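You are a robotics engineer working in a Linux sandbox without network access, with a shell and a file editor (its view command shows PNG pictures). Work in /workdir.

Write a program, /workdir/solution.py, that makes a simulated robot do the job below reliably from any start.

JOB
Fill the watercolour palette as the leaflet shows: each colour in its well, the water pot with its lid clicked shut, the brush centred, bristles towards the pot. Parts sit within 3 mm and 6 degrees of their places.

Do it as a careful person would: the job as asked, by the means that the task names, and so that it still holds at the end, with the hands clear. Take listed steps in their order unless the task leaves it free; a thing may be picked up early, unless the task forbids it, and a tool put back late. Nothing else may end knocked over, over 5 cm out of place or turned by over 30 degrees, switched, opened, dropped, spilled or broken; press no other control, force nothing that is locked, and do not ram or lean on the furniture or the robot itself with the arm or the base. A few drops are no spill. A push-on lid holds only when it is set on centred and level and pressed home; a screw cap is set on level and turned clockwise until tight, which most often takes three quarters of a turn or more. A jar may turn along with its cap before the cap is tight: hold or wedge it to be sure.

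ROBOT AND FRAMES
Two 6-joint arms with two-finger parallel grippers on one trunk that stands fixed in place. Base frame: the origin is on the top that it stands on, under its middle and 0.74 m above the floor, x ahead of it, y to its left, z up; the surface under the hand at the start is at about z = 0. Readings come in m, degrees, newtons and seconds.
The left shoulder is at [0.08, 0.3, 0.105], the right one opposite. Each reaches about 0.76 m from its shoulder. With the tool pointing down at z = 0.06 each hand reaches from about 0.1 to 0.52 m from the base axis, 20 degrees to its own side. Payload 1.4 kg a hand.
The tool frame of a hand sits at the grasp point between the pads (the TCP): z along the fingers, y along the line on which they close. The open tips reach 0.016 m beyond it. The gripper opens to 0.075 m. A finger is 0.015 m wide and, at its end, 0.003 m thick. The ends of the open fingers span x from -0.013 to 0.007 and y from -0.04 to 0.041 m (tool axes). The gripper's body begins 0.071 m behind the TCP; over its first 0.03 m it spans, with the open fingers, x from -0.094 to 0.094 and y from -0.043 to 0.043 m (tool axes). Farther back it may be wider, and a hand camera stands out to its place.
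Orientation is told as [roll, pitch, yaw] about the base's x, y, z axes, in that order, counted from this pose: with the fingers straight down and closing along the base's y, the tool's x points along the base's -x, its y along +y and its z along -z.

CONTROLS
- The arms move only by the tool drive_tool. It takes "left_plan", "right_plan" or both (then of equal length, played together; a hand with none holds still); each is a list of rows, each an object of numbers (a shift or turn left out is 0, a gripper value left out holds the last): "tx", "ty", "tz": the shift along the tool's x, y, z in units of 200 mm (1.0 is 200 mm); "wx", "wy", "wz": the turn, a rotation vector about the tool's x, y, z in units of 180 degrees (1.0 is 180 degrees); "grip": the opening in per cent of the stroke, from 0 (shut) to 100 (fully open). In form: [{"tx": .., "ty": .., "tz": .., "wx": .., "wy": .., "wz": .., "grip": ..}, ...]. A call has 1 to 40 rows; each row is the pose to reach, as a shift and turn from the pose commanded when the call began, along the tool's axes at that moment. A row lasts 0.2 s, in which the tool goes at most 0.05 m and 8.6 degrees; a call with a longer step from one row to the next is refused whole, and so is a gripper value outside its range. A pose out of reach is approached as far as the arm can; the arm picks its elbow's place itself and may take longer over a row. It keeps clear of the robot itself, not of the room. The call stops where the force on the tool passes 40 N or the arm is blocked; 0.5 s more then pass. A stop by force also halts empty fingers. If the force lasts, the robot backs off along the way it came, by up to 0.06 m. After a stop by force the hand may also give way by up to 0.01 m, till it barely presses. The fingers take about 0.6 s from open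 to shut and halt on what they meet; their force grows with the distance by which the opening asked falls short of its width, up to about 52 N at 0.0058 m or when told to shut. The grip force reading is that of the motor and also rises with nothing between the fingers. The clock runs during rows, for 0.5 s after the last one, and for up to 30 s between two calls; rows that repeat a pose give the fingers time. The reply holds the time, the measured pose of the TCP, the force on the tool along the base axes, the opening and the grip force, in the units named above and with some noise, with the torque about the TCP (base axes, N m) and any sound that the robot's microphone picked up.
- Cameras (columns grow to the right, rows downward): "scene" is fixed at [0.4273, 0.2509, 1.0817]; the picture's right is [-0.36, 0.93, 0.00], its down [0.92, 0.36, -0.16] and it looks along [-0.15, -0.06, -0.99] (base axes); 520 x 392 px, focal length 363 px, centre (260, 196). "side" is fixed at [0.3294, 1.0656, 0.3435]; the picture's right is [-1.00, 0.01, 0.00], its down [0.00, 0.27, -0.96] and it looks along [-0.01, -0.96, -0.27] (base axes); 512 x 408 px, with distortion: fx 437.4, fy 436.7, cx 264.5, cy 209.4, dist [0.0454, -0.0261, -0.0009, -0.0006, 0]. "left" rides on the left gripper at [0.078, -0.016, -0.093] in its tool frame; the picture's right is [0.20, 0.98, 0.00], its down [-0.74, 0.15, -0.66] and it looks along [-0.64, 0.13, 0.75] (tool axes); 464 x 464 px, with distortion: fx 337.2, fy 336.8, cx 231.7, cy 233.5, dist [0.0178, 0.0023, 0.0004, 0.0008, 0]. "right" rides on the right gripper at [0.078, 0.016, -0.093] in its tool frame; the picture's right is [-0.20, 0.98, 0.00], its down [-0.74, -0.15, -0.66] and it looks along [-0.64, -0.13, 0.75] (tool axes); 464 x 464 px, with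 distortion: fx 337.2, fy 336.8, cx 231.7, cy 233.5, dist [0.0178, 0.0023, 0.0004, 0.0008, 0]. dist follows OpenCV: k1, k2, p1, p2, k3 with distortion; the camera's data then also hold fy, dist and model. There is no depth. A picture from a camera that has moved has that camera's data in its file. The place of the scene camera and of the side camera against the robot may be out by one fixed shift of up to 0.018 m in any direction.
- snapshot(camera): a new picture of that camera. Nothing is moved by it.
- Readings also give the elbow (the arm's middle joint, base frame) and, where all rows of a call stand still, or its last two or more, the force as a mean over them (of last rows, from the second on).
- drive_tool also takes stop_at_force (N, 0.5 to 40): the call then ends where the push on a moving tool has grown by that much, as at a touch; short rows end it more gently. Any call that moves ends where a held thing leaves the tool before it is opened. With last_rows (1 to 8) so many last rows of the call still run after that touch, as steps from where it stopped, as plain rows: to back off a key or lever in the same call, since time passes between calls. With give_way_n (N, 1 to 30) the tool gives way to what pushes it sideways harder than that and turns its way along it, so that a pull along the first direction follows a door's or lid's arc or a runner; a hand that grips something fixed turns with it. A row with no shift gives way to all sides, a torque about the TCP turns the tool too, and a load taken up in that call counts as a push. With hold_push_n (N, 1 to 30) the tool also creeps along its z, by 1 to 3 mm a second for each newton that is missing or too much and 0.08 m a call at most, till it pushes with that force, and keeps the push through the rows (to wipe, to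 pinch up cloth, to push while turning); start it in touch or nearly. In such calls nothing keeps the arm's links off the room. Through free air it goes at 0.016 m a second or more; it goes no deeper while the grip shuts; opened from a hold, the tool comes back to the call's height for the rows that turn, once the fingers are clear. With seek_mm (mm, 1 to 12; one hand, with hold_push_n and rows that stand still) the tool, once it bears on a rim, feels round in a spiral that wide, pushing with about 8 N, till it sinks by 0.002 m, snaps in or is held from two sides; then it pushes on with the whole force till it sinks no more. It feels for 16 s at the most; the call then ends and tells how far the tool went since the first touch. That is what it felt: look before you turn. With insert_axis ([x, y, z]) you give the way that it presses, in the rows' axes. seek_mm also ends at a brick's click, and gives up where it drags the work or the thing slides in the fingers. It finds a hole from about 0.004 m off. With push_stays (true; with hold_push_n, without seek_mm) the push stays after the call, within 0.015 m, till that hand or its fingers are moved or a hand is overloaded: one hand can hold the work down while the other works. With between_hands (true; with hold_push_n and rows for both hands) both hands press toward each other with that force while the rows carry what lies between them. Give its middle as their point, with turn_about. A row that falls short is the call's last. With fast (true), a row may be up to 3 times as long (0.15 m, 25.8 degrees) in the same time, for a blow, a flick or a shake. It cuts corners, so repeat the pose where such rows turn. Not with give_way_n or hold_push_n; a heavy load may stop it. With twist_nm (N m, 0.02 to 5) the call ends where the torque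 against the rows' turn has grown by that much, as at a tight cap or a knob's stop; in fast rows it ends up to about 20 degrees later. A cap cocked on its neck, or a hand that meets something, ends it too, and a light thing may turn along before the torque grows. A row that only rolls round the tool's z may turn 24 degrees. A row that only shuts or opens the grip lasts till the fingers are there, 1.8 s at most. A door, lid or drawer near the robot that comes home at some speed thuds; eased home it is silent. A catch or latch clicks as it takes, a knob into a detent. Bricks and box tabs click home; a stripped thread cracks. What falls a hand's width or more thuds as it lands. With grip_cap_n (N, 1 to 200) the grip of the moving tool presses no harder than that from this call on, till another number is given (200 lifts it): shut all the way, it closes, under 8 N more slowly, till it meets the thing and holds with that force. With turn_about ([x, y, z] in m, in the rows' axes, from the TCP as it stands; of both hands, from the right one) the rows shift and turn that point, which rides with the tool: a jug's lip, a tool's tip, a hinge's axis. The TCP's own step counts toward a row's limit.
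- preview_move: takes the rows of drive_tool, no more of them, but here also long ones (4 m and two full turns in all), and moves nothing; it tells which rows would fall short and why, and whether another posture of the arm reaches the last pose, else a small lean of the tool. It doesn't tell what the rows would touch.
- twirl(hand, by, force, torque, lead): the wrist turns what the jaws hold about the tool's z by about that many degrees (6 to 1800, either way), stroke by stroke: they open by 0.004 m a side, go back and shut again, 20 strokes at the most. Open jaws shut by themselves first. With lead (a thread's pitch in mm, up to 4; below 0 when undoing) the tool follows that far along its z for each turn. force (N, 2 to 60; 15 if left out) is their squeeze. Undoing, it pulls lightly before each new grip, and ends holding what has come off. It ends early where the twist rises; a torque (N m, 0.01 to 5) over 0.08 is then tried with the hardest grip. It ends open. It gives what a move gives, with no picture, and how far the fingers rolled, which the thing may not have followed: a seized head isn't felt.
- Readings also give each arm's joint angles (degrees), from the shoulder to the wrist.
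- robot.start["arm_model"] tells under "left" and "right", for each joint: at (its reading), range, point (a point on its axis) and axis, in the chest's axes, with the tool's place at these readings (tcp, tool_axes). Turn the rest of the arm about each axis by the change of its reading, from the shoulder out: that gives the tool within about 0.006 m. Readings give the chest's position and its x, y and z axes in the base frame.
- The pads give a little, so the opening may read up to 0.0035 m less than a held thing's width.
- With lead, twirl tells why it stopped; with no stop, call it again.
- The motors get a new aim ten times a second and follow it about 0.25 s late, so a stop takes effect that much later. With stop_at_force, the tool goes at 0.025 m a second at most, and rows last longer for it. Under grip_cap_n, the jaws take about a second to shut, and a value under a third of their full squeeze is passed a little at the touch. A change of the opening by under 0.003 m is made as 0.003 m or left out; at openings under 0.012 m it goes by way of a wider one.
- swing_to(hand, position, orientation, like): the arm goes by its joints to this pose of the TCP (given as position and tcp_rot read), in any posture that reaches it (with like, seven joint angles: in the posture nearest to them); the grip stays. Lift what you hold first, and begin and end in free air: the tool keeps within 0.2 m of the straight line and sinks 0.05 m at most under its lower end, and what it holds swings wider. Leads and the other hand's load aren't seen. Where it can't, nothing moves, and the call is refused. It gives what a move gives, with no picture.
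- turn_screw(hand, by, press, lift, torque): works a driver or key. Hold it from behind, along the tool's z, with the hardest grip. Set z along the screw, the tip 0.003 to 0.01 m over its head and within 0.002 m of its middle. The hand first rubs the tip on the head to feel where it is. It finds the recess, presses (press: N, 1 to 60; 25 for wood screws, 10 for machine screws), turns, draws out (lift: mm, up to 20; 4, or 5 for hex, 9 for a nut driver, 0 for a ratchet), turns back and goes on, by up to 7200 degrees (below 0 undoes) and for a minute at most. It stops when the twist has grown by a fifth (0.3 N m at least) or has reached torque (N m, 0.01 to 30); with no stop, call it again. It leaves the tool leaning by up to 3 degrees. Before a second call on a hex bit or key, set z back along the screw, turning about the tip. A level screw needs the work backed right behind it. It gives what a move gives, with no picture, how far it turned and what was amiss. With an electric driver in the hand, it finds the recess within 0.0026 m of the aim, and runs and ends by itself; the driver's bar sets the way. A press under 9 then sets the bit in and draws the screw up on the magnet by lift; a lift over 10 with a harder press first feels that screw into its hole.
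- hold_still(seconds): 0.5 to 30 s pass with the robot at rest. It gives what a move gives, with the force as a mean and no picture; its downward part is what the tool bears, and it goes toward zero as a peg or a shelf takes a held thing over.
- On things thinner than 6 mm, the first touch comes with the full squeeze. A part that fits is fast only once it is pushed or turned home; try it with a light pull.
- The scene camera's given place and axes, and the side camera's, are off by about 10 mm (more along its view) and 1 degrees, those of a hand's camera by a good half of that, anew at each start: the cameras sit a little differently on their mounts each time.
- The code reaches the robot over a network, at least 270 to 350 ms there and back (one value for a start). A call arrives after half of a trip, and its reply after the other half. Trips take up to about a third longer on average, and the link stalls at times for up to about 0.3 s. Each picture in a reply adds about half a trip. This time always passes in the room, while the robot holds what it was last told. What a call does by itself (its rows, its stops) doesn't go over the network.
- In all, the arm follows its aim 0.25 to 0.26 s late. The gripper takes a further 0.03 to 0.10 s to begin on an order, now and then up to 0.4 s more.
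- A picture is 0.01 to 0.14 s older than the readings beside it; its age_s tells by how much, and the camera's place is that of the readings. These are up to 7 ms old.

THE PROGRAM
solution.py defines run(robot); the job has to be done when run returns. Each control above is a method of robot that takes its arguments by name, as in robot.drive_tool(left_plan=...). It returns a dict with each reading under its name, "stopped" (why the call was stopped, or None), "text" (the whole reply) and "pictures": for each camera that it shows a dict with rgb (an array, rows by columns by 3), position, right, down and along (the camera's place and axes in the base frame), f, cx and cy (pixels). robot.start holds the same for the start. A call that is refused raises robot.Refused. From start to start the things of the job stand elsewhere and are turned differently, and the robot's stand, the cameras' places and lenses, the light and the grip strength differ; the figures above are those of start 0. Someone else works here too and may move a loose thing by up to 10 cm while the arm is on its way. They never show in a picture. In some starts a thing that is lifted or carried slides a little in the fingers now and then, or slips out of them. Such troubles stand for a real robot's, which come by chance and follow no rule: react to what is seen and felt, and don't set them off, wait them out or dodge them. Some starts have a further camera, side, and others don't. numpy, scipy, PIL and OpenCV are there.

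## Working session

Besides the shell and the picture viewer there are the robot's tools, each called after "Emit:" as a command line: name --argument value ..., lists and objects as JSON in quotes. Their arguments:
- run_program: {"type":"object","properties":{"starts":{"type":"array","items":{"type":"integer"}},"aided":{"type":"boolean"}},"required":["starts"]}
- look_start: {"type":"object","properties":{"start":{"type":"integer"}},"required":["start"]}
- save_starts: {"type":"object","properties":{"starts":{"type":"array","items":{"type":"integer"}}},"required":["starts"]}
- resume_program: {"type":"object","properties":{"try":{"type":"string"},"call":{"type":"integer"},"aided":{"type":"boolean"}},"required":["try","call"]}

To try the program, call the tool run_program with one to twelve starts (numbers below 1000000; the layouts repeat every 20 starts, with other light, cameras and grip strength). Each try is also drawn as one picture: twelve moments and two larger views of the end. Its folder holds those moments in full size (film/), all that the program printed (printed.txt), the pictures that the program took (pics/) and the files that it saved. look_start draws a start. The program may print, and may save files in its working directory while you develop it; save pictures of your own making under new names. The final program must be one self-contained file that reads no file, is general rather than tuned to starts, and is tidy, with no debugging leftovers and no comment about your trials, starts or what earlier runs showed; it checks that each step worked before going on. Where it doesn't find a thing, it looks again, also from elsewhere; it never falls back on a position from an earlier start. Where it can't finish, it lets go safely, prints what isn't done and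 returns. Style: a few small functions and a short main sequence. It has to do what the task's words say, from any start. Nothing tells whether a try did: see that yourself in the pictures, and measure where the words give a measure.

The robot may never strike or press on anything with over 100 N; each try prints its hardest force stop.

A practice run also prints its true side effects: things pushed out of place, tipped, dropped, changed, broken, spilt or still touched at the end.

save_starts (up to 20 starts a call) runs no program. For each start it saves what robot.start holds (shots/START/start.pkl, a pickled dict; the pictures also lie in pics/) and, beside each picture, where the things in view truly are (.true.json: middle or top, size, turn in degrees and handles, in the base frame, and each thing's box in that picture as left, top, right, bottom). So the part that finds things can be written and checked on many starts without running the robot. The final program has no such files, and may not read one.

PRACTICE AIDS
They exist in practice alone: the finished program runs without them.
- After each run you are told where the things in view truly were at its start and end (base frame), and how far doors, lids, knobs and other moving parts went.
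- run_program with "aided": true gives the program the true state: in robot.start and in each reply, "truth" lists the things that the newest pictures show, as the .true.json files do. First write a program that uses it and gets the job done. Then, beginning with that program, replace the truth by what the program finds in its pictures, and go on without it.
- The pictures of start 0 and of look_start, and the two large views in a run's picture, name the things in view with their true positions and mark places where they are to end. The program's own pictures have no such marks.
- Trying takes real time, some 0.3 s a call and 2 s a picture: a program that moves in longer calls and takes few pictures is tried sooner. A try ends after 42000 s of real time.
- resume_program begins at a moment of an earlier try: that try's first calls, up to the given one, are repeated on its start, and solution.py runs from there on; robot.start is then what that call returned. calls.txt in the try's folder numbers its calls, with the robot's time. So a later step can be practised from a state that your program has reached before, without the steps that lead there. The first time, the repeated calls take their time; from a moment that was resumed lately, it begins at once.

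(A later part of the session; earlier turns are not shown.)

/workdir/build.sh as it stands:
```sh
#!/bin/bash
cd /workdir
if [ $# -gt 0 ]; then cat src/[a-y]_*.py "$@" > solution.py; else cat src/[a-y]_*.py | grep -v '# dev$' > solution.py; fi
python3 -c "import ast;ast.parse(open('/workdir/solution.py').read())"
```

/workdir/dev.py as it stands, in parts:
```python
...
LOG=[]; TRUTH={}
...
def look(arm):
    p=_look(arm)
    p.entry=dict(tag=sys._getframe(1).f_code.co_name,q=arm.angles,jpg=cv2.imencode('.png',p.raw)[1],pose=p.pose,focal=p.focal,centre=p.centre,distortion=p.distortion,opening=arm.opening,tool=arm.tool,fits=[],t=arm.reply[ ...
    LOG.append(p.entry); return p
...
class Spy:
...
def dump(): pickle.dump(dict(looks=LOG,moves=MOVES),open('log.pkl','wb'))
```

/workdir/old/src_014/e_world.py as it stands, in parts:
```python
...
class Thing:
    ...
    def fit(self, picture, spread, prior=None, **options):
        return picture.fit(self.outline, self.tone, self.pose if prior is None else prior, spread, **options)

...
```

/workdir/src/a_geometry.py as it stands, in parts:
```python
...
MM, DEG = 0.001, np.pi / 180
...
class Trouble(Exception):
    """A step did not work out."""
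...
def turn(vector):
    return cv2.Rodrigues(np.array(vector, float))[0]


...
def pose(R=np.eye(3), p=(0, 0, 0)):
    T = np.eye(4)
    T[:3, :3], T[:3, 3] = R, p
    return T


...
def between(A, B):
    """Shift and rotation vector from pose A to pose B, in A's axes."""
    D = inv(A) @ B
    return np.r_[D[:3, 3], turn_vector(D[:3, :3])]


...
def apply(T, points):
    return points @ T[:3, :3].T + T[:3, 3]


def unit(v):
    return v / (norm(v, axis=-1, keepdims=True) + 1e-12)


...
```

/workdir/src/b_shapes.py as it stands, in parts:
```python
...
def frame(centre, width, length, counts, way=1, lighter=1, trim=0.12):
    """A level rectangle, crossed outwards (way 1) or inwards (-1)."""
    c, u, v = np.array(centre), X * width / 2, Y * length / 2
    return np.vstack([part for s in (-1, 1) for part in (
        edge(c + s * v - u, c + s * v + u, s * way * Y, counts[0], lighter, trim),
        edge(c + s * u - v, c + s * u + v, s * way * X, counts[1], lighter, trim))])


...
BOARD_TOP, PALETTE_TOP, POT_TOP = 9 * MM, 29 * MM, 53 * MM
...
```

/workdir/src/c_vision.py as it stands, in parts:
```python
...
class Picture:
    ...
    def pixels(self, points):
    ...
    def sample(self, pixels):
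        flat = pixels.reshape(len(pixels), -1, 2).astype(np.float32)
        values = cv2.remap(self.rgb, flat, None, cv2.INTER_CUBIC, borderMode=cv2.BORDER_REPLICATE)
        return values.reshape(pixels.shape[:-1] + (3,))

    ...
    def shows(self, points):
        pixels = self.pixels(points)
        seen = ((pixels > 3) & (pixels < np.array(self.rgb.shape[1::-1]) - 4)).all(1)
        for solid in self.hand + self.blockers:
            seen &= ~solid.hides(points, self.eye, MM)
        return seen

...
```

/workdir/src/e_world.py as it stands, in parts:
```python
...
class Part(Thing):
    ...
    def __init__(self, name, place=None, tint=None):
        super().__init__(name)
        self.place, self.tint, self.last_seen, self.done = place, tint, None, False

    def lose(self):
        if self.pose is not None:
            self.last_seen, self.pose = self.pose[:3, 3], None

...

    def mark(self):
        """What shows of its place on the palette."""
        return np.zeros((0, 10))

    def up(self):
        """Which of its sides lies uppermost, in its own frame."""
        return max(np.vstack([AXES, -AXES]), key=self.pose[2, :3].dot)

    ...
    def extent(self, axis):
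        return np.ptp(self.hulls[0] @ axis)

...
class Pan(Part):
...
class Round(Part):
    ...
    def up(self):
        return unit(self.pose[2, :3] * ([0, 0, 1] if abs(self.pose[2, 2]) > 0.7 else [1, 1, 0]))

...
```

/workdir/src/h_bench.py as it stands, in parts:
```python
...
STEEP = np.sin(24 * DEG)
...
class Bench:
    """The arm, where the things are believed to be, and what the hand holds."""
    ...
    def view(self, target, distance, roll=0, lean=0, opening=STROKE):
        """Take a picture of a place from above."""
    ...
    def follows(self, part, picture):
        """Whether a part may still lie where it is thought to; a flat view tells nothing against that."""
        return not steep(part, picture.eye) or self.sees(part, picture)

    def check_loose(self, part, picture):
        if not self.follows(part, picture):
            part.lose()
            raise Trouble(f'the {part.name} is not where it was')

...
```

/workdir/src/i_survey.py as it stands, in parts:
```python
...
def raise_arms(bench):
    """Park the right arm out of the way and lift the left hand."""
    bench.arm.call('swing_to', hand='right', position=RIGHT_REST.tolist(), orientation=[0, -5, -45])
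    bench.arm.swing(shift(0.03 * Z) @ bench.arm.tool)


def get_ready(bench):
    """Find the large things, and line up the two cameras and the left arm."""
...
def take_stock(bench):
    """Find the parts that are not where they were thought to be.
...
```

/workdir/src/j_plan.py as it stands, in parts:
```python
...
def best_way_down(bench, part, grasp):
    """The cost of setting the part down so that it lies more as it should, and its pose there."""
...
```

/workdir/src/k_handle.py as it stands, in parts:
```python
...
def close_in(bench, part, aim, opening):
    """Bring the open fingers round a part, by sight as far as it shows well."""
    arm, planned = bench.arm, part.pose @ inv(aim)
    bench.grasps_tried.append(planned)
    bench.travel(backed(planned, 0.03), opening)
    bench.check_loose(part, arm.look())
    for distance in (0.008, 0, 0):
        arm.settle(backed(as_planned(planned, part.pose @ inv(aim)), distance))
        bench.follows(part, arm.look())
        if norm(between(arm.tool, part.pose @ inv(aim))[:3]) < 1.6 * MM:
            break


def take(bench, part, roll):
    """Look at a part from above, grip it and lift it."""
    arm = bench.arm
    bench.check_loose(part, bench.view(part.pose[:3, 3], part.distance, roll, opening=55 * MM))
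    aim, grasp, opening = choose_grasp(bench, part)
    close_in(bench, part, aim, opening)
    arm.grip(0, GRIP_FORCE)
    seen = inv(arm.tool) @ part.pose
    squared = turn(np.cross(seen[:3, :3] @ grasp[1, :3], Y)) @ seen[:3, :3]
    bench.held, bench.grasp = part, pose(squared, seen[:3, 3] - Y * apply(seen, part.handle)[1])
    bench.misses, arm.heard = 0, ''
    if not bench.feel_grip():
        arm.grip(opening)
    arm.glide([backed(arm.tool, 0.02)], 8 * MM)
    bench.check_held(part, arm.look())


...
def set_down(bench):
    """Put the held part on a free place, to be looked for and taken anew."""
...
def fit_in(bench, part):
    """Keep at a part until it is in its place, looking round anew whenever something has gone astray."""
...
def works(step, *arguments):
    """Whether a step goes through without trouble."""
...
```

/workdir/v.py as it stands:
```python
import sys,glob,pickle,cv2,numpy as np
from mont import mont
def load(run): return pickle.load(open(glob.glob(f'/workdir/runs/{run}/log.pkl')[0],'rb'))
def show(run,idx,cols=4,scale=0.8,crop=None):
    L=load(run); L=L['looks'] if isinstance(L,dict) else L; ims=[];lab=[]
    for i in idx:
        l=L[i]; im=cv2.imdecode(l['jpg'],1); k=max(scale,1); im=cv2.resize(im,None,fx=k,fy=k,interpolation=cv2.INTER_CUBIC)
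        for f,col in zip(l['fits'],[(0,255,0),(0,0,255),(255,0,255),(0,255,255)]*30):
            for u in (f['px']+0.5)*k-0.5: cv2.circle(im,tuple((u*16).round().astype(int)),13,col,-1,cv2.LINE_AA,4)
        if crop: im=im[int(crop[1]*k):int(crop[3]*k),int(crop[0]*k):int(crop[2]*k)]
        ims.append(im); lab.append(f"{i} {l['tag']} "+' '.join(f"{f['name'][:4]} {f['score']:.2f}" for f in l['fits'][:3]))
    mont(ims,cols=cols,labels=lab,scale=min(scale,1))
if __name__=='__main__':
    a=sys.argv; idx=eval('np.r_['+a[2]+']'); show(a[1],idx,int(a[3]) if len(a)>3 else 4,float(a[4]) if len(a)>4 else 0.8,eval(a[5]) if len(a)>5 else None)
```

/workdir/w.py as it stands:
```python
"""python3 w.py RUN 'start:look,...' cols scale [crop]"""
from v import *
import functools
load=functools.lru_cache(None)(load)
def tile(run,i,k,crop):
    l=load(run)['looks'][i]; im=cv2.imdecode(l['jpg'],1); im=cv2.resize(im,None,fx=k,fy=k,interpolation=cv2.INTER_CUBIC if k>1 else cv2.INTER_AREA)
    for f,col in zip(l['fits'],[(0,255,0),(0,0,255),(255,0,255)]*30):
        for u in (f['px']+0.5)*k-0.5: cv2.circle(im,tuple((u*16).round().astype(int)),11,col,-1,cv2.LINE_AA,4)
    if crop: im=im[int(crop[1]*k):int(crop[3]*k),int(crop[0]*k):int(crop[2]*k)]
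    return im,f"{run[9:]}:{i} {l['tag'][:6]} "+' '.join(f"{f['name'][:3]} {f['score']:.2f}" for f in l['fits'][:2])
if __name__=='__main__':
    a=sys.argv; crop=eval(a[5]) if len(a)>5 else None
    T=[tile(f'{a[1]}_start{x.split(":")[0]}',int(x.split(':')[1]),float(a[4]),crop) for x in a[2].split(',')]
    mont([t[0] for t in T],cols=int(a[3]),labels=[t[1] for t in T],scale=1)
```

View /workdir/tmp/a.png

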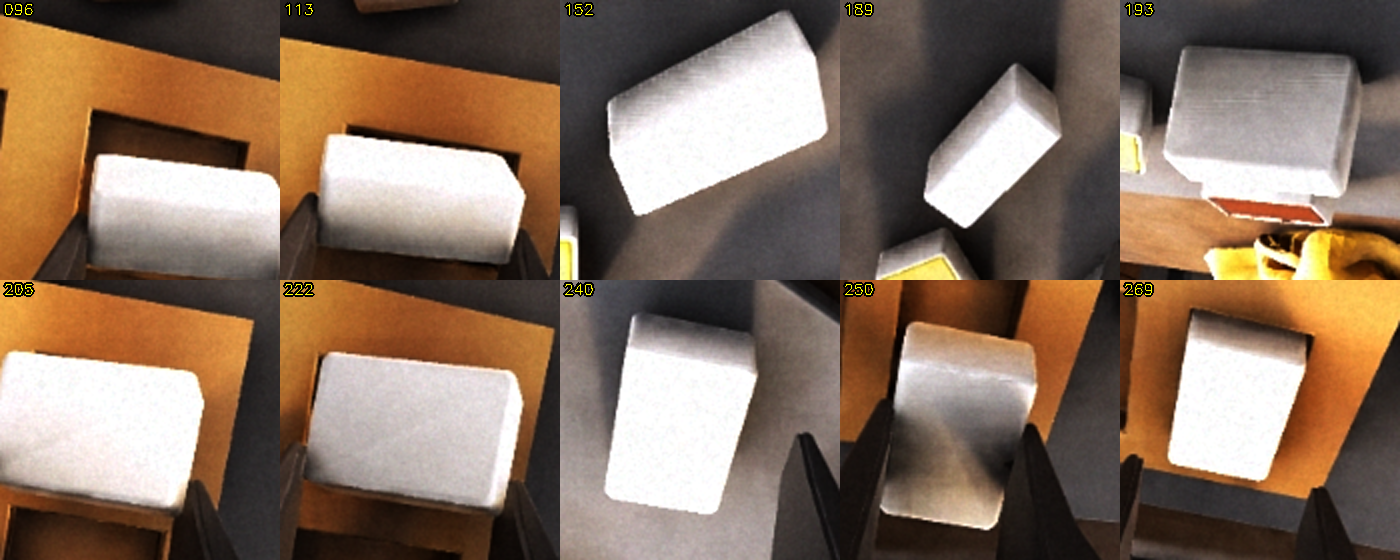

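```bash
cd /workdir && python3 - <<'E'
import re
def sub(f,a,b):
    s=open(f).read(); assert s.count(a)==1,(f,a,s.count(a)); open(f,'w').write(s.replace(a,b))
sub('src/e_world.py','''        self.place, self.tint, self.last_seen, self.done = place, tint, None, False
''','''        self.place, self.tint, self.last_seen, self.handled, self.done = place, tint, None, False, False
''')
sub('src/e_world.py','''    def mark(self):
        """What shows of its place on the palette."""
''','''    def seems_flipped(self, pictures):
        """Whether close pictures show it the other way round than thought, where its colour cannot tell."""
        return False

    def mark(self):
        """What shows of its place on the palette."""
''')
sub('src/e_world.py','''    def mark(self):
        return self.paint[1::2] if self.done else self.well
''','''    def groove_depth(self, picture, T):
        """How much darker than paint and rim a picture is between them, along three eighths of the way round."""
        rows = frame((0, 0, 6.9), 21.9, 33.9, (12, 12), trim=0.15)
        points = apply(T, rows[:, None, :3] + np.arange(-2.4, 1.3, 0.2)[:, None] * MM * rows[:, None, 6:9])
        profiles = picture.sample(picture.pixels(points)).mean(2).reshape(8, 6, -1).mean(1)
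        banks = np.minimum(np.maximum.accumulate(profiles, 1), np.maximum.accumulate(profiles[:, ::-1], 1)[:, ::-1])
        return np.sort((banks - profiles).max(1) * picture.shows(points[:, -1]).reshape(8, 6).all(1))[-3]

    def seems_flipped(self, pictures):
        """The white pan's faces differ only in the groove round the paint."""
        facing = unit(apply(inv(self.pose), pictures[-1].eye))[2]
        if self.name != 'white pan' or not self.handled or abs(facing) < STEEP:
            return False
        fits = [picture.fit(self, self.pose @ self.flips[int(facing < 0)], (2, 2, 2, 3, 3, 3)) for picture in pictures]
        depths = [self.groove_depth(picture, T) for picture, (T, score) in zip(pictures, fits) if score > 0.45]
        print('groove', round(facing, 2), [round(score, 2) for _, score in fits], np.round(depths, 1))  # dev
        return bool(depths) and (max(depths) > 3.5) != (facing > 0)

    def mark(self):
        return self.paint[1::2] if self.done else self.well
''')
sub('src/k_handle.py','''    """Bring the open fingers round a part, by sight as far as it shows well."""
    arm, planned = bench.arm, part.pose @ inv(aim)
''','''    """Bring the open fingers round a part, by sight as far as it shows well."""
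    arm, planned, pictures = bench.arm, part.pose @ inv(aim), []
''')
sub('src/k_handle.py','''        bench.follows(part, arm.look())
        if norm(between(arm.tool, part.pose @ inv(aim))[:3]) < 1.6 * MM:
            break
''','''        pictures.append(arm.look())
        bench.follows(part, pictures[-1])
        if norm(between(arm.tool, part.pose @ inv(aim))[:3]) < 1.6 * MM:
            break
    if part.seems_flipped(pictures):
        part.pose = part.pose @ part.flips[1]
        raise Trouble(f'the {part.name} lies the other way round')
''')
sub('src/k_handle.py','''    bench.misses, arm.heard = 0, ''
''','''    part.handled, bench.misses, arm.heard = True, 0, ''
''')
E
cat > x12.py <<'E'
# practice only: turn the white pan over on purpose, then let the program right it and put it in
import builtins, traceback
LINES=[]; SAB=[True]; FACES=[]
def print(*a):
    s=' '.join(str(x) for x in a); LINES.append(s)
_seems=Pan.seems_flipped
def seems(self,pictures):
    h=self.handled; self.handled=True; r=_seems(self,pictures); self.handled=h
    FACES.append(dict(looks=list(range(len(LOG)-len(pictures),len(LOG))),pose=self.pose,verdict=r,sab=SAB[0]))
    print('verdict',r,'sab' if SAB[0] else '','up',self.pose[2,:3].round(1),'true tilt',TRUTH.get('white watercolour pan',{}).get('tilt'))
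    return r and h and not SAB[0]
Pan.seems_flipped=seems
def run(robot):
    try:
        bench=Bench(Spy(robot)); raise_arms(bench); get_ready(bench); take_stock(bench)
        part=bench.parts[0]
        # make sure it is at an easy place, then tip it twice the same way
        bench.check_loose(part, bench.view(part.pose[:3, 3], part.distance, 0, opening=55 * MM))
        part.pose=part.pose@part.flips[1]
        for k in range(5):
            if works(take,bench,part,0) and works(set_down_known,bench):
                print('tipped',part.pose[2,:3].round(2))
                if part.pose[2,2]>0.8 or (HALF and abs(part.pose[2,2])<0.4): break
            else:
                works(empty_hand,bench)
                if part.pose is None: take_stock(bench)
        part.lose(); bench.unsure=True; SAB[0]=False; print('--- sabotage over', bench.arm.reply['t'])
        fit_in(bench,part); print('== done',part.done,bench.arm.reply['t'])
        bench.view(part.pose[:3,3],0.15); print('true tilt',TRUTH.get('white watercolour pan',{}).get('tilt'))
    except Exception: print(traceback.format_exc())
    finally:
        dump(); pickle.dump(FACES,open('faces.pkl','wb')); open('log.txt','w').write('\n'.join(LINES)+'\n')
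        builtins.print('\n'.join([l for l in LINES if l.startswith(('groove','verdict','tipped','---','==','true','attempt','take:','set_down','Trace','  File'))])[:2500])
def set_down_known(bench):
    part=bench.held; _,T=best_way_down(bench,part,bench.grasp); set_down(bench)
    R=T[:3,:3]; part.pose=T; up=part.up(); R=turn(np.cross(R@up,Z)/max(norm(np.cross(R@up,Z)),1e-6)*np.arccos(np.clip((R@up)[2],-1,1)))@R
    guess=pose(R,np.r_[T[:2,3],BOARD_TOP+part.extent(up)/2])
    part.lose(); take_stock(bench)
    if part.pose[:3,2]@guess[:3,2]<0: part.pose=part.pose@part.flips[1]
HALF=False
E
./build.sh dev.py x12.py
```

```text
(no output)
```

Emit:
run_program --starts '[86,68,61,103]' --aided true

```text
start 86: the program ran to its end; ended at 868 s after 346 calls; force stops 0; side effects: none; picture: runs/025_start86/film.png
truly, at the start (base frame, m): beech palette middle [0.375, 0.163, 0.028], turned -135.0 degrees; white watercolour pan middle [0.243, -0.153, 0.012], turned -101.0 degrees; yellow watercolour pan middle [0.696, 0.295, 0.007], turned -41.0 degrees; orange watercolour pan middle [0.166, -0.011, 0.016], turned -135.0 degrees; red watercolour pan middle [0.579, 0.326, 0.016], turned -36.0 degrees; pink watercolour pan middle [0.282, 0.452, 0.007], turned 105.0 degrees; purple watercolour pan middle [0.151, 0.142, 0.016], turned 161.0 degrees; blue watercolour pan middle [0.538, 0.467, 0.012], turned -128.0 degrees; green watercolour pan middle [0.122, 0.086, 0.016], turned 6.0 degrees; brown watercolour pan middle [0.635, 0.37, 0.013], turned -99.0 degrees; black watercolour pan middle [0.59, 0.258, 0.016], turned -66.0 degrees; steel water pot middle [0.254, -0.011, 0.027], turned 151.0 degrees; wash brush middle [0.288, 0.247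, 0.022], turned -135.0 degrees; teal pot lid middle [0.181, -0.118, 0.012], turned -108.0 degrees; watercolour palette leaflet middle [0.552, 0.009, 0.133], turned -136.0 degrees
truly, at the end (base frame, m): beech palette middle [0.375, 0.163, 0.028], turned -135.0 degrees; white watercolour pan middle [0.474, 0.37, 0.016], turned 51.0 degrees; yellow watercolour pan middle [0.696, 0.295, 0.007], turned -41.0 degrees; orange watercolour pan middle [0.166, -0.011, 0.016], turned -135.0 degrees; red watercolour pan middle [0.579, 0.326, 0.016], turned -36.0 degrees; pink watercolour pan middle [0.282, 0.452, 0.007], turned 105.0 degrees; purple watercolour pan middle [0.151, 0.142, 0.016], turned 161.0 degrees; blue watercolour pan middle [0.538, 0.467, 0.012], turned -128.0 degrees; green watercolour pan middle [0.122, 0.086, 0.016], turned 6.0 degrees; brown watercolour pan middle [0.635, 0.37, 0.013], turned -100.0 degrees; black watercolour pan middle [0.59, 0.258, 0.016], turned -66.0 degrees; steel water pot middle [0.254, -0.011, 0.027], turned 151.0 degrees; wash brush middle [0.288, 0.247, 0.022], turned -135.0 degrees; teal pot lid middle [0.181, -0.118, 0.012], turned -108.0 degrees; watercolour board middle [0.361, 0.177, 0.009], turned -135.0 degrees; yellow t-shirt middle [0.697, 0.506, 0.032], its own corners (two of the hem, then the upper outer ends) [[0.648, 0.435, 0.002], [0.689, 0.503, 0.001], [0.801, 0.47, 0.001], [0.605, 0.518, 0.001]], the middle of its top edge [0.781, 0.55, 0.002], 21% lying open
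verdict False sab up [-0.1  0.2 -1. ] true tilt 15
tipped [-1.   0.1  0. ]
verdict False sab up [-1.  -0.1 -0. ] true tilt 90
tipped [-0.2 -0.   1. ]
--- sabotage over 300.4
groove 0.81 [np.float64(0.55), np.float64(0.5)] [0.1 0. ]
verdict True  up [0. 0. 1.] true tilt 180
attempt: the white pan lies the other way round
verdict False  up [-0.  0. -1.] true tilt 180
attempt: things lie otherwise than they seemed
attempt: things lie otherwise than they seemed
attempt: things lie otherwise than they seemed
attempt: things lie otherwise than they seemed
attempt: the white pan is not where it was
verdict False  up [-1. -0. -0.] true tilt 90
groove 0.82 [np.float64(0.55), np.float64(0.5), np.float64(0.55)] [0.2 0.3 0.2]
verdict True  up [0. 0. 1.] true tilt 180
attempt: the white pan lies the other way round
verdict False  up [ 0. -0. -1.] true tilt 180
verdict False  up [ 0.2  1.  -0. ] true tilt 90
groove 0.81 [np.float64(0.55), np.float64(0.48)] [0.  0.1]
verdict True  up [0. 0. 1.] true tilt 180
attempt: the white pan lies the other way round
== done False 863.5
true tilt 180

start 68: the program ran to its end; ended at 428 s after 205 calls; force stops 0; side effects: none; picture: runs/025_start68/film.png
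truly, at the start (base frame, m): beech palette middle [0.375, 0.163, 0.028], turned -135.0 degrees; white watercolour pan middle [0.233, 0.021, 0.016], turned 13.0 degrees; yellow watercolour pan middle [0.57, 0.308, 0.016], turned 106.0 degrees; orange watercolour pan middle [0.185, -0.03, 0.016], turned -133.0 degrees; red watercolour pan middle [0.625, 0.39, 0.012], turned 114.0 degrees; pink watercolour pan middle [0.297, 0.435, 0.007], turned 80.0 degrees; purple watercolour pan middle [0.104, 0.167, 0.007], turned 116.0 degrees; blue watercolour pan middle [0.508, 0.496, 0.013], turned 99.0 degrees; green watercolour pan middle [0.133, 0.119, 0.016], turned 145.0 degrees; brown watercolour pan middle [0.692, 0.326, 0.007], turned 29.0 degrees; black watercolour pan middle [0.524, 0.272, 0.016], turned 37.0 degrees; steel water pot middle [0.286, -0.018, 0.027], turned -135.0 degrees; wash brush middle [0.288, 0.247, 0.022], turned -135.0 degrees; teal pot lid middle [0.217, -0.09, 0.015], turned -36.0 degrees; watercolour palette leaflet middle [0.522, -0.047, 0.133], turned -130.0 degrees; watercolour board middle [0.361, 0.177, 0.009], turned -135.0 degrees
truly, at the end (base frame, m): beech palette middle [0.375, 0.163, 0.028], turned -135.0 degrees; white watercolour pan middle [0.475, 0.2, 0.03], turned -135.0 degrees; yellow watercolour pan middle [0.57, 0.308, 0.016], turned 106.0 degrees; orange watercolour pan middle [0.185, -0.03, 0.016], turned -133.0 degrees; red watercolour pan middle [0.625, 0.39, 0.012], turned 114.0 degrees; pink watercolour pan middle [0.297, 0.435, 0.007], turned 80.0 degrees; purple watercolour pan middle [0.104, 0.167, 0.007], turned 116.0 degrees; blue watercolour pan middle [0.508, 0.497, 0.013], turned 99.0 degrees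; green watercolour pan middle [0.133, 0.119, 0.016], turned 146.0 degrees; brown watercolour pan middle [0.692, 0.326, 0.007], turned 29.0 degrees; black watercolour pan middle [0.524, 0.272, 0.016], turned 37.0 degrees; steel water pot middle [0.286, -0.018, 0.027], turned -135.0 degrees; wash brush middle [0.288, 0.247, 0.022], turned -135.0 degrees; teal pot lid middle [0.217, -0.09, 0.015], turned -36.0 degrees; watercolour board middle [0.361, 0.177, 0.009], turned -135.0 degrees; watercolour palette leaflet middle [0.522, -0.047, 0.133], turned -130.0 degrees
verdict False sab up [ 0. -0. -1.] true tilt 0
tipped [-1.   0.1  0. ]
groove 0.98 [np.float64(0.58), np.float64(0.46)] [0.2 0.1]
verdict True sab up [-1.  0.  0.] true tilt 90
tipped [-0.1 -0.   1. ]
--- sabotage over 253.4
groove 0.83 [np.float64(0.57), np.float64(0.54)] [0.2 0.2]
verdict True  up [0. 0. 1.] true tilt 180
attempt: the white pan lies the other way round
verdict False  up [-0.  0. -1.] true tilt 180
groove 0.94 [np.float64(0.41), np.float64(0.38), np.float64(0.38)] []
verdict False  up [ 1. -0.  0.] true tilt 90
== done True 421.5
true tilt 180

start 61: the program ran to its end; ended at 604 s after 291 calls; force stops 0; side effects: none; picture: runs/025_start61/film.png
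truly, at the start (base frame, m): beech palette middle [0.393, 0.166, 0.028], turned -135.0 degrees; white watercolour pan middle [0.227, 0.028, 0.016], turned 139.0 degrees; yellow watercolour pan middle [0.604, 0.285, 0.016], turned 119.0 degrees; orange watercolour pan middle [0.185, -0.042, 0.016], turned -156.0 degrees; red watercolour pan middle [0.624, 0.357, 0.016], turned -60.0 degrees; pink watercolour pan middle [0.523, 0.454, 0.016], turned 114.0 degrees; purple watercolour pan middle [0.089, 0.169, 0.007], turned 45.0 degrees; blue watercolour pan middle [0.392, 0.393, 0.014], turned -3.0 degrees; green watercolour pan middle [0.119, 0.007, 0.016], turned -69.0 degrees; brown watercolour pan middle [0.587, 0.391, 0.016], turned 147.0 degrees; black watercolour pan middle [0.473, 0.1, 0.016], turned 94.0 degrees; steel water pot middle [0.304, -0.039, 0.027], turned -120.0 degrees; wash brush middle [0.307, 0.251, 0.022], turned -135.0 degrees; teal pot lid middle [0.263, -0.1, 0.015], turned -137.0 degrees; watercolour board middle [0.379, 0.18, 0.009], turned -135.0 degrees; watercolour palette leaflet middle [0.56, -0.009, 0.133], turned -134.0 degrees
truly, at the end (base frame, m): beech palette middle [0.393, 0.166, 0.028], turned -135.0 degrees; white watercolour pan middle [0.493, 0.202, 0.03], turned 45.0 degrees; yellow watercolour pan middle [0.604, 0.285, 0.016], turned 119.0 degrees; orange watercolour pan middle [0.185, -0.042, 0.016], turned -156.0 degrees; red watercolour pan middle [0.624, 0.357, 0.016], turned -60.0 degrees; pink watercolour pan middle [0.523, 0.454, 0.016], turned 114.0 degrees; purple watercolour pan middle [0.089, 0.169, 0.007], turned 45.0 degrees; blue watercolour pan middle [0.392, 0.393, 0.014], turned -3.0 degrees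; green watercolour pan middle [0.119, 0.007, 0.016], turned -69.0 degrees; brown watercolour pan middle [0.587, 0.391, 0.016], turned 147.0 degrees; black watercolour pan middle [0.473, 0.1, 0.016], turned 94.0 degrees; steel water pot middle [0.304, -0.039, 0.027], turned -120.0 degrees; wash brush middle [0.307, 0.251, 0.022], turned -135.0 degrees; teal pot lid middle [0.263, -0.1, 0.015], turned -137.0 degrees; watercolour board middle [0.379, 0.18, 0.009], turned -135.0 degrees; watercolour palette leaflet middle [0.56, -0.009, 0.133], turned -134.0 degrees
verdict False sab up [-0. -0. -1.] true tilt 0
tipped [ 1.  -0.1  0. ]
groove -0.45 [np.float64(0.63), np.float64(0.6)] [17.9 22. ]
verdict True sab up [ 1.  0. -0.] true tilt 90
tipped [0. 0. 1.]
--- sabotage over 360.6
groove 0.83 [np.float64(0.55), np.float64(0.46)] [0.2 0.7]
verdict True  up [0. 0. 1.] true tilt 180
attempt: the white pan lies the other way round
verdict False  up [ 0. -0. -1.] true tilt 180
groove 0.71 [np.float64(0.63), np.float64(0.6)] [9.4 8.7]
verdict False  up [ 1.  0. -0.] true tilt 90
groove 0.83 [np.float64(0.64), np.float64(0.66), np.float64(0.67)] [20.5 26.4 28.5]
verdict False  up [0. 0. 1.] true tilt 0
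== done True 600.2
true tilt 0

start 103: the program ran to its end; ended at 1166 s after 566 calls; force stops 0; side effects: none; picture: runs/025_start103/film.png
truly, at the start (base frame, m): beech palette middle [0.375, 0.163, 0.028], turned -135.0 degrees; white watercolour pan middle [0.242, 0.041, 0.016], turned -78.0 degrees; yellow watercolour pan middle [0.568, 0.299, 0.016], turned -132.0 degrees; orange watercolour pan middle [0.223, -0.157, 0.011], turned -90.0 degrees; red watercolour pan middle [0.625, 0.39, 0.012], turned 103.0 degrees; pink watercolour pan middle [0.487, 0.354, 0.016], turned -173.0 degrees; purple watercolour pan middle [0.11, 0.049, 0.016], turned -86.0 degrees; blue watercolour pan middle [0.556, 0.454, 0.012], turned -155.0 degrees; green watercolour pan middle [0.117, 0.164, 0.007], turned -53.0 degrees; brown watercolour pan middle [0.617, 0.313, 0.016], turned -105.0 degrees; black watercolour pan middle [0.501, 0.129, 0.016], turned 96.0 degrees; steel water pot middle [0.286, -0.018, 0.027], turned -135.0 degrees; wash brush middle [0.288, 0.247, 0.022], turned -135.0 degrees; teal pot lid middle [0.152, -0.083, 0.012], turned 153.0 degrees; watercolour palette leaflet middle [0.548, -0.01, 0.133], turned -135.0 degrees
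truly, at the end (base frame, m): beech palette middle [0.379, 0.162, 0.028], turned -134.0 degrees; white watercolour pan middle [0.407, 0.36, 0.027], turned -170.0 degrees; yellow watercolour pan middle [0.568, 0.299, 0.016], turned -132.0 degrees; orange watercolour pan middle [0.223, -0.157, 0.011], turned -90.0 degrees; red watercolour pan middle [0.625, 0.39, 0.012], turned 103.0 degrees; pink watercolour pan middle [0.487, 0.354, 0.016], turned -173.0 degrees; purple watercolour pan middle [0.11, 0.049, 0.016], turned -86.0 degrees; blue watercolour pan middle [0.556, 0.454, 0.012], turned -155.0 degrees; green watercolour pan middle [0.117, 0.164, 0.007], turned -53.0 degrees; brown watercolour pan middle [0.617, 0.312, 0.016], turned -105.0 degrees; black watercolour pan middle [0.501, 0.129, 0.016], turned 96.0 degrees; steel water pot middle [0.286, -0.017, 0.027], turned -134.0 degrees; wash brush middle [0.288, 0.247, 0.022], turned -135.0 degrees; teal pot lid middle [0.152, -0.083, 0.012], turned 153.0 degrees; watercolour board middle [0.361, 0.177, 0.009], turned -135.0 degrees; yellow t-shirt middle [0.697, 0.506, 0.032], its own corners (two of the hem, then the upper outer ends) [[0.648, 0.435, 0.002], [0.689, 0.503, 0.001], [0.801, 0.47, 0.001], [0.605, 0.518, 0.001]], the middle of its top edge [0.781, 0.55, 0.002], 21% lying open
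verdict False sab up [-0.1  0.  -1. ] true tilt 0
tipped [ 1.  0. -0.]
groove 0.89 [np.float64(0.38), np.float64(0.25)] []
verdict False sab up [ 1.  0. -0.] true tilt 90
tipped [0.  0.1 1. ]
--- sabotage over 305.7
groove 0.8 [np.float64(0.53), np.float64(0.48)] [0. 0.]
verdict True  up [0. 0. 1.] true tilt 180
attempt: the white pan lies the other way round
verdict False  up [ 0. -0. -1.] true tilt 180
verdict False  up [-1.  -0.   0.1] true tilt 90
groove 0.8 [np.float64(0.57), np.float64(0.56), np.float64(0.56)] [0. 0. 0.]
verdict True  up [0. 0. 1.] true tilt 180
attempt: the white pan lies the other way round
verdict False  up [-0.   0.1 -1. ] true tilt 180
groove 0.63 [np.float64(0.59), np.float64(0.55)] [0.2 2.2]
verdict True  up [1. 0. 0.] true tilt 90
attempt: the white pan lies the other way round
verdict False  up [-1. -0. -0.] true tilt 90
attempt: things lie otherwise than they seemed
groove 0.81 [np.float64(0.54), np.float64(0.5)] [0. 0.]
verdict True  up [0. 0. 1.] true tilt 180
attempt: the white pan lies the other way round
groove -0.99 [np.float64(0.49), np.float64(0.5), np.float64(0.57)] [0.1 0.1 0. ]
verdict False  up [ 0. -0. -1.] true tilt 180
attempt: the white pan is not between the fingers
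groove 0.81 [np.float64(0.44), np.float64(0.46), np.float64(0.47)] [0. 0.]
verdict True  up [0. 0. 1.] true tilt 180
attempt: the white pan lies the other way round
verdict False  up [ 0.  0. -1.] true tilt 180
== done False 1165.6
Traceback (most recent call last):
  File "solution.py", line 1735, in run
    bench.view(part.pose[:3,3],0.15); print('true tilt',TRUTH.get('white watercolour pan',{}).get('tilt'))
               ~~~~~~~~~^^^^^^
TypeError: 'NoneType' object is not subscriptable
```

```bash
cd /workdir && for s in 86 103; do echo == $s; sed -n '/sabotage over/,$p' runs/025_start$s/log.txt | grep -v -E "mismatch|^palette|^board|^leaflet|^stock|^groove" | cut -c1-130 | head -75; done
```

```text
== 86
--- sabotage over 300.4
   #35 sees white pan 0.85 [-0.   0.7  0.6 -0.  -0.  -0. ]  
take white pan 1.2 (0, 0, (0, 0), 0, 20)
   #36 sees white pan 0.84 [-0.1 -0.8  0.4  1.   0.  -0.4]  
   #37 sees white pan 0.55 [-0.1  0.7 -0.2  0.5 -0.5  0.3]  
   #38 sees white pan 0.51 [-0.  -0.3 -0.3  0.1 -1.   0.2]  
verdict True  up [0. 0. 1.] true tilt 180
attempt: the white pan lies the other way round
   #39 sees white pan 0.83 [-0.2  0.9 -1.7 -2.1 -0.   0.7]  
take white pan 72.5 (1, -45, (0, 0), 0, 20)
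verdict False  up [-0.  0. -1.] true tilt 180
way in inf
   #45 sees white pan 0.55 [-0.6  1.   2.4  5.2 -2.9  4.4]  
take white pan 43.1 (0, 15, (0, 0), 0, 20)
   #46 sees white pan 0.63 [ 0.5  0.6 -2.8 -8.4  3.1 -4.5]  
attempt: things lie otherwise than they seemed
   #47 sees white pan 0.69 [-1.   1.9 -0.7 -0.6  1.8  4.7]  
take white pan 45.3 (0, -5, (0, 0), 0, 20)
   #48 sees white pan 0.59 [ -0.3  -4.   -1.9 -11.7   0.9  -3.9]  
attempt: things lie otherwise than they seemed
   #49 sees white pan 0.54 [ 3.7  1.5  0.4  3.2 -0.9 -2.1]  
take white pan 47.0 (0, 35, (0, 0), 0, 20)
   #50 sees white pan 0.65 [-2.   2.4  3.2  9.  -0.7 -1.3]  
attempt: things lie otherwise than they seemed
   #51 sees white pan 0.58 [-1.9 -0.9  3.6  9.  -3.   6.9]  
take white pan 46.0 (2, 0, (0, 0), 0, 20)
   #52 sees white pan 0.64 [  1.9  -4.    5.7  22.1   0.3 -10.4]  
attempt: things lie otherwise than they seemed
   #53 sees white pan 0.73 [  2.4  -6.2   6.2  26.3   2.6 -11.5]  
take white pan 46.9 (2, -35, (0, 0), 0, 20)
   #54 sees white pan 0.38 [-1.9 -2.3 -2.6 17.2  1.5  7.1]  
attempt: the white pan is not where it was
   #64 sees white pan 0.80 [-2.2  0.8 -0.7  0.7 -1.1 -1.4]  
take white pan 50.4 (0, 25, (0, 0), 0, 20)
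   #65 sees white pan 0.82 [ 0.8 -0.1  2.1  0.   0.3 -0.3]  
   #66 sees white pan 0.81 [ 1.8  0.8 -0.8 -0.  -0.1 -0.7]  
   #67 sees white pan 0.79 [ 0.5 -0.1  0.2  0.2  0.2 -0.6]  
verdict False  up [-1. -0. -0.] true tilt 90
   #68 check_held white pan 0.79 [-1.3  0.2 -0.2 -0.3 -0.9  0.8]  
way in inf
   #70 sees white pan 0.80 [-0.9 -0.1 -0.6  3.1 -2.4 -0.9]  
take white pan 2.4 (0, 0, (0, 0), 0, 20)
   #71 sees white pan 0.83 [-1.   0.1 -0.2  0.5  1.5  0.8]  
   #72 sees white pan 0.55 [0.2 0.1 0.1 1.  0.9 0.4]  
   #73 sees white pan 0.50 [ 0.8  1.4 -0.   0.6  0.7 -0.5]  
   #74 sees white pan 0.55 [-0.6 -0.9 -0.   0.9  0.4  0.3]  
verdict True  up [0. 0. 1.] true tilt 180
attempt: the white pan lies the other way round
   #75 sees white pan 0.84 [-1.9 -0.3 -0.1  1.9  0.2  0.1]  
take white pan 76.6 (0, -45, (0, 0), 0, 20)
verdict False  up [ 0. -0. -1.] true tilt 180
way in inf
   #82 sees white pan 0.90 [-0.8  2.2  0.8 -0.8  1.   1.9]  
take white pan 43.1 (0, 35, (0, 0), 0, 20)
   #83 sees white pan 0.87 [ 0.3  0.   0.4 -0.9 -0.9  0.5]  
   #84 sees white pan 0.71 [ 0.3 -1.6 -0.7  1.2 -0.6  0.1]  
   #85 sees white pan 0.70 [ 0.1 -0.9 -0.2 -0.3 -0.1 -0.1]  
   #86 sees white pan 0.83 [ 2.2  5.1 -0.7  1.7  0.8 13.9]  
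verdict False  up [ 0.2  1.  -0. ] true tilt 90
   #87 check_held white pan 0.74 [ 0.2  0.1  0.1 -0.7  0.8 -0.3]  
way in inf
   #89 sees white pan 0.78 [-2.   1.  -0.9 -1.3  3.6  1.5]  
take white pan 5.0 (2, 0, (0, 0), 0, 20)
   #90 sees white pan 0.82 [ 0.7 -0.   0.8  0.1 -0.8  0.1]  
   #91 sees white pan 0.55 [-0.3 -0.7 -0.6  0.   0.6  0.5]  
   #92 sees white pan 0.46 [ 0.3  0.6 -0.   0.4  0.9  0. ]  
verdict True  up [0. 0. 1.] true tilt 180
attempt: the white pan lies the other way round
== done False 863.5
true tilt 180
== 103
--- sabotage over 305.7
   #34 sees white pan 0.70 [-0.4 -0.1  0.  -1.5 -0.4 -0.4]  
take white pan 0.8 (2, 0, (0, 0), 0, 20)
   #35 sees white pan 0.82 [-0.1  0.3  0.7 -0.6 -0.9  0.5]  
   #36 sees white pan 0.53 [ 0.2 -0.6  0.4 -0.6  0.8  0.5]  
   #37 sees white pan 0.48 [-0.2 -0.2 -0.3 -0.1  1.7  0.8]  
verdict True  up [0. 0. 1.] true tilt 180
attempt: the white pan lies the other way round
   #38 sees white pan 0.67 [-0.4 -0.1  0.5  1.5  0.3  2.5]  
take white pan 72.8 (1, -45, (0, 0), 0, 20)
verdict False  up [ 0. -0. -1.] true tilt 180
way in inf
   #45 sees white pan 0.83 [-0.9  0.3 -0.3  0.5 -3.2  0.6]  
take white pan 42.6 (0, 35, (0, 0), 0, 20)
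   #46 sees white pan 0.88 [-0.5  1.3  1.8  0.6 -2.9  2.9]  
   #47 sees white pan 0.84 [-1.8 -0.6 -0.1 -0.6 -4.2 -2.2]  
   #48 sees white pan 0.70 [-0.9 -0.8 -0.4 -0.4  1.6 -3.6]  
   #49 sees white pan 0.72 [-1.4 -0.2  0.7  0.2  0.9  0.6]  
verdict False  up [-1.  -0.   0.1] true tilt 90
   #50 check_held white pan 0.65 [ 1.1 -0.5 -0.2  0.1 -0.4  0.5]  
way in inf
   #52 sees white pan 0.82 [-0.4 -0.7  0.2 -0.2 -0.5 -0.1]  
take white pan 1.8 (1, 0, (0, 0), 0, 20)
   #53 sees white pan 0.83 [0.8 0.8 0.1 1.  1.4 0.8]  
   #54 sees white pan 0.56 [ 0.5 -0.5 -0.2  0.5  1.1 -0.3]  
   #55 sees white pan 0.56 [-0.2  0.3  0.2  0.7  0.6  0.1]  
   #56 sees white pan 0.56 [ 0.   0.1 -0.2  0.7  0.3  0.1]  
verdict True  up [0. 0. 1.] true tilt 180
attempt: the white pan lies the other way round
   #57 sees white pan 0.79 [-0.4  0.1 -1.6 -4.2 -0.4  0.5]  
take white pan 75.0 (1, -45, (0, 0), 0, 20)
verdict False  up [-0.   0.1 -1. ] true tilt 180
way in inf
   #92 sees white pan 0.77 [ 2.1 -0.3  1.1  0.3 -1.4  0.2]  
take white pan 43.2 (0, -5, (0, 0), 0, 20)
   #93 sees white pan 0.82 [ 0.8 -0.3  0.6  0.2 -0.9  0. ]  
   #94 sees white pan 0.58 [-0.8  0.7 -1.6  0.4  1.1 -0.1]  
   #95 sees white pan 0.55 [-0.1 -0.3  0.  -0.2  0.3  0.2]  
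verdict True  up [1. 0. 0.] true tilt 90
attempt: the white pan lies the other way round
   #96 sees white pan 0.63 [ 1.9 -0.2 -0.3  0.8  0.7  0. ]  
take white pan 42.7 (0, 25, (0, 0), 0, 20)
   #97 sees white pan 0.83 [-2.1  0.7  0.7 -0.4 -0.5  0.1]  
   #98 sees white pan 0.82 [ 0.6 -0.1 -0.8  0.2  0.  -1.3]  
   #99 sees white pan 0.83 [-0.5  0.2  0.3 -0.  -0.1  0.6]  
verdict False  up [-1. -0. -0.] true tilt 90
   #100 check_held white pan 0.79 [-0.2 -0.6 -0.4 -0.  -0.4  0.9]  
way in inf
   #102 sees white pan 0.53 [-0.7 -1.  -0.3 -2.4 18.   0.2]  
take white pan 2.2 (3, 0, (0, 0), 0, 20)
   #103 sees white pan 0.56 [  0.4   0.2  -0.4  -1.5 -31.6   1.4]  
attempt: things lie otherwise than they seemed
   #104 sees white pan 0.76 [ 0.9  0.2  0.7  3.6  9.2 -0.2]  
take white pan 4.7 (0, 0, (0, 0), 0, 20)
   #105 sees white pan 0.82 [-0.7  1.  -0.   0.9  0.8 -1.2]  
   #106 sees white pan 0.54 [ 0.6 -0.1 -0.2  0.   0.3  0.3]  
   #107 sees white pan 0.50 [ 0.6 -0.3 -0.   0.1 -0.6  0.5]  
verdict True  up [0. 0. 1.] true tilt 180
attempt: the white pan lies the other way round
   #108 sees white pan 0.78 [ 0.4  0.1 -0.1 -0.6 -1.2  1.2]  
take white pan 78.1 (1, 35, (0, 0), 0, 20)
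   #109 sees white pan 0.74 [-0.5 -0.8 -0.5  1.7  1.2 -0.5]  
   #110 sees white pan 0.90 [ 0.6  0.5 -0.4  0.6  0.   0.1]  
   #111 sees white pan 0.75 [0.9 0.9 0.8 0.6 1.4 0.2]  
   #112 sees white pan 0.91 [-0.1  0.1 -0.3 -0.3  0.1  0. ]  
verdict False  up [ 0. -0. -1.] true tilt 180
attempt: the white pan is not between the fingers
   #115 sees white pan 0.56 [ 1.1 -1.5 -0.3 -2.2 -0.5 -0.5]  
take white pan 6.1 (3, 0, (0, 0), 0, 20)
   #116 sees white pan 0.59 [ 1.1 -0.6 -0.6 -0.3 -1.1  1.1]  
   #117 sees white pan 0.44 [-0.7  1.1 -0.1 -0.6 -2.6  0.1]  
   #118 sees white pan 0.46 [-0.7 -0.2 -0.3 -0.7 -3.7  0.3]  
   #119 sees white pan 0.47 [ 0.3 -0.3 -0.  -0.8 -3.3 -0.1]  
verdict True  up [0. 0. 1.] true tilt 180
attempt: the white pan lies the other way round
```

```bash
cd /workdir && python3 w.py 025 86:44,86:45,86:46,86:47,86:48,86:52,86:53,86:64,103:101,103:102,103:103,103:112,103:113,103:114,103:115 5 1.3 '(130,60,340,270)'; grep -E "^stock" runs/025_start86/log.txt | cut -c1-60; sed -n '/#119/,$p' runs/025_start103/log.txt | grep -v -E "mismatch|^palette|^board|^leaflet" | cut -c1-130 | head -20
```

```text
stock {'white pan': 5.7, 'yellow pan': 7.0, 'orange pan': 6.
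stock {'white pan': 7.8}
stock {'white pan': 4.3}
stock {'white pan': 3.9}
stock {'white pan': 7.6}
stock {'white pan': 8.7}
stock {'white pan': 4.0}
stock {'white pan': 7.1}
stock {'white pan': 4.6}
   #119 sees white pan 0.47 [ 0.3 -0.3 -0.  -0.8 -3.3 -0.1]  
groove 0.81 [np.float64(0.44), np.float64(0.46), np.float64(0.47)] [0. 0.]
verdict True  up [0. 0. 1.] true tilt 180
attempt: the white pan lies the other way round
   #120 sees white pan 0.75 [ 0.3  0.2  0.3 -0.9  0.1  0.4]  
take white pan 79.1 (2, -45, (0, 0), 0, 20)
verdict False  up [ 0.  0. -1.] true tilt 180
way in inf
== done False 1165.6
Traceback (most recent call last):
  File "solution.py", line 1735, in run
    bench.view(part.pose[:3,3],0.15); print('true tilt',TRUTH.get('white watercolour pan',{}).get('tilt'))
               ~~~~~~~~~^^^^^^
TypeError: 'NoneType' object is not subscriptable
```

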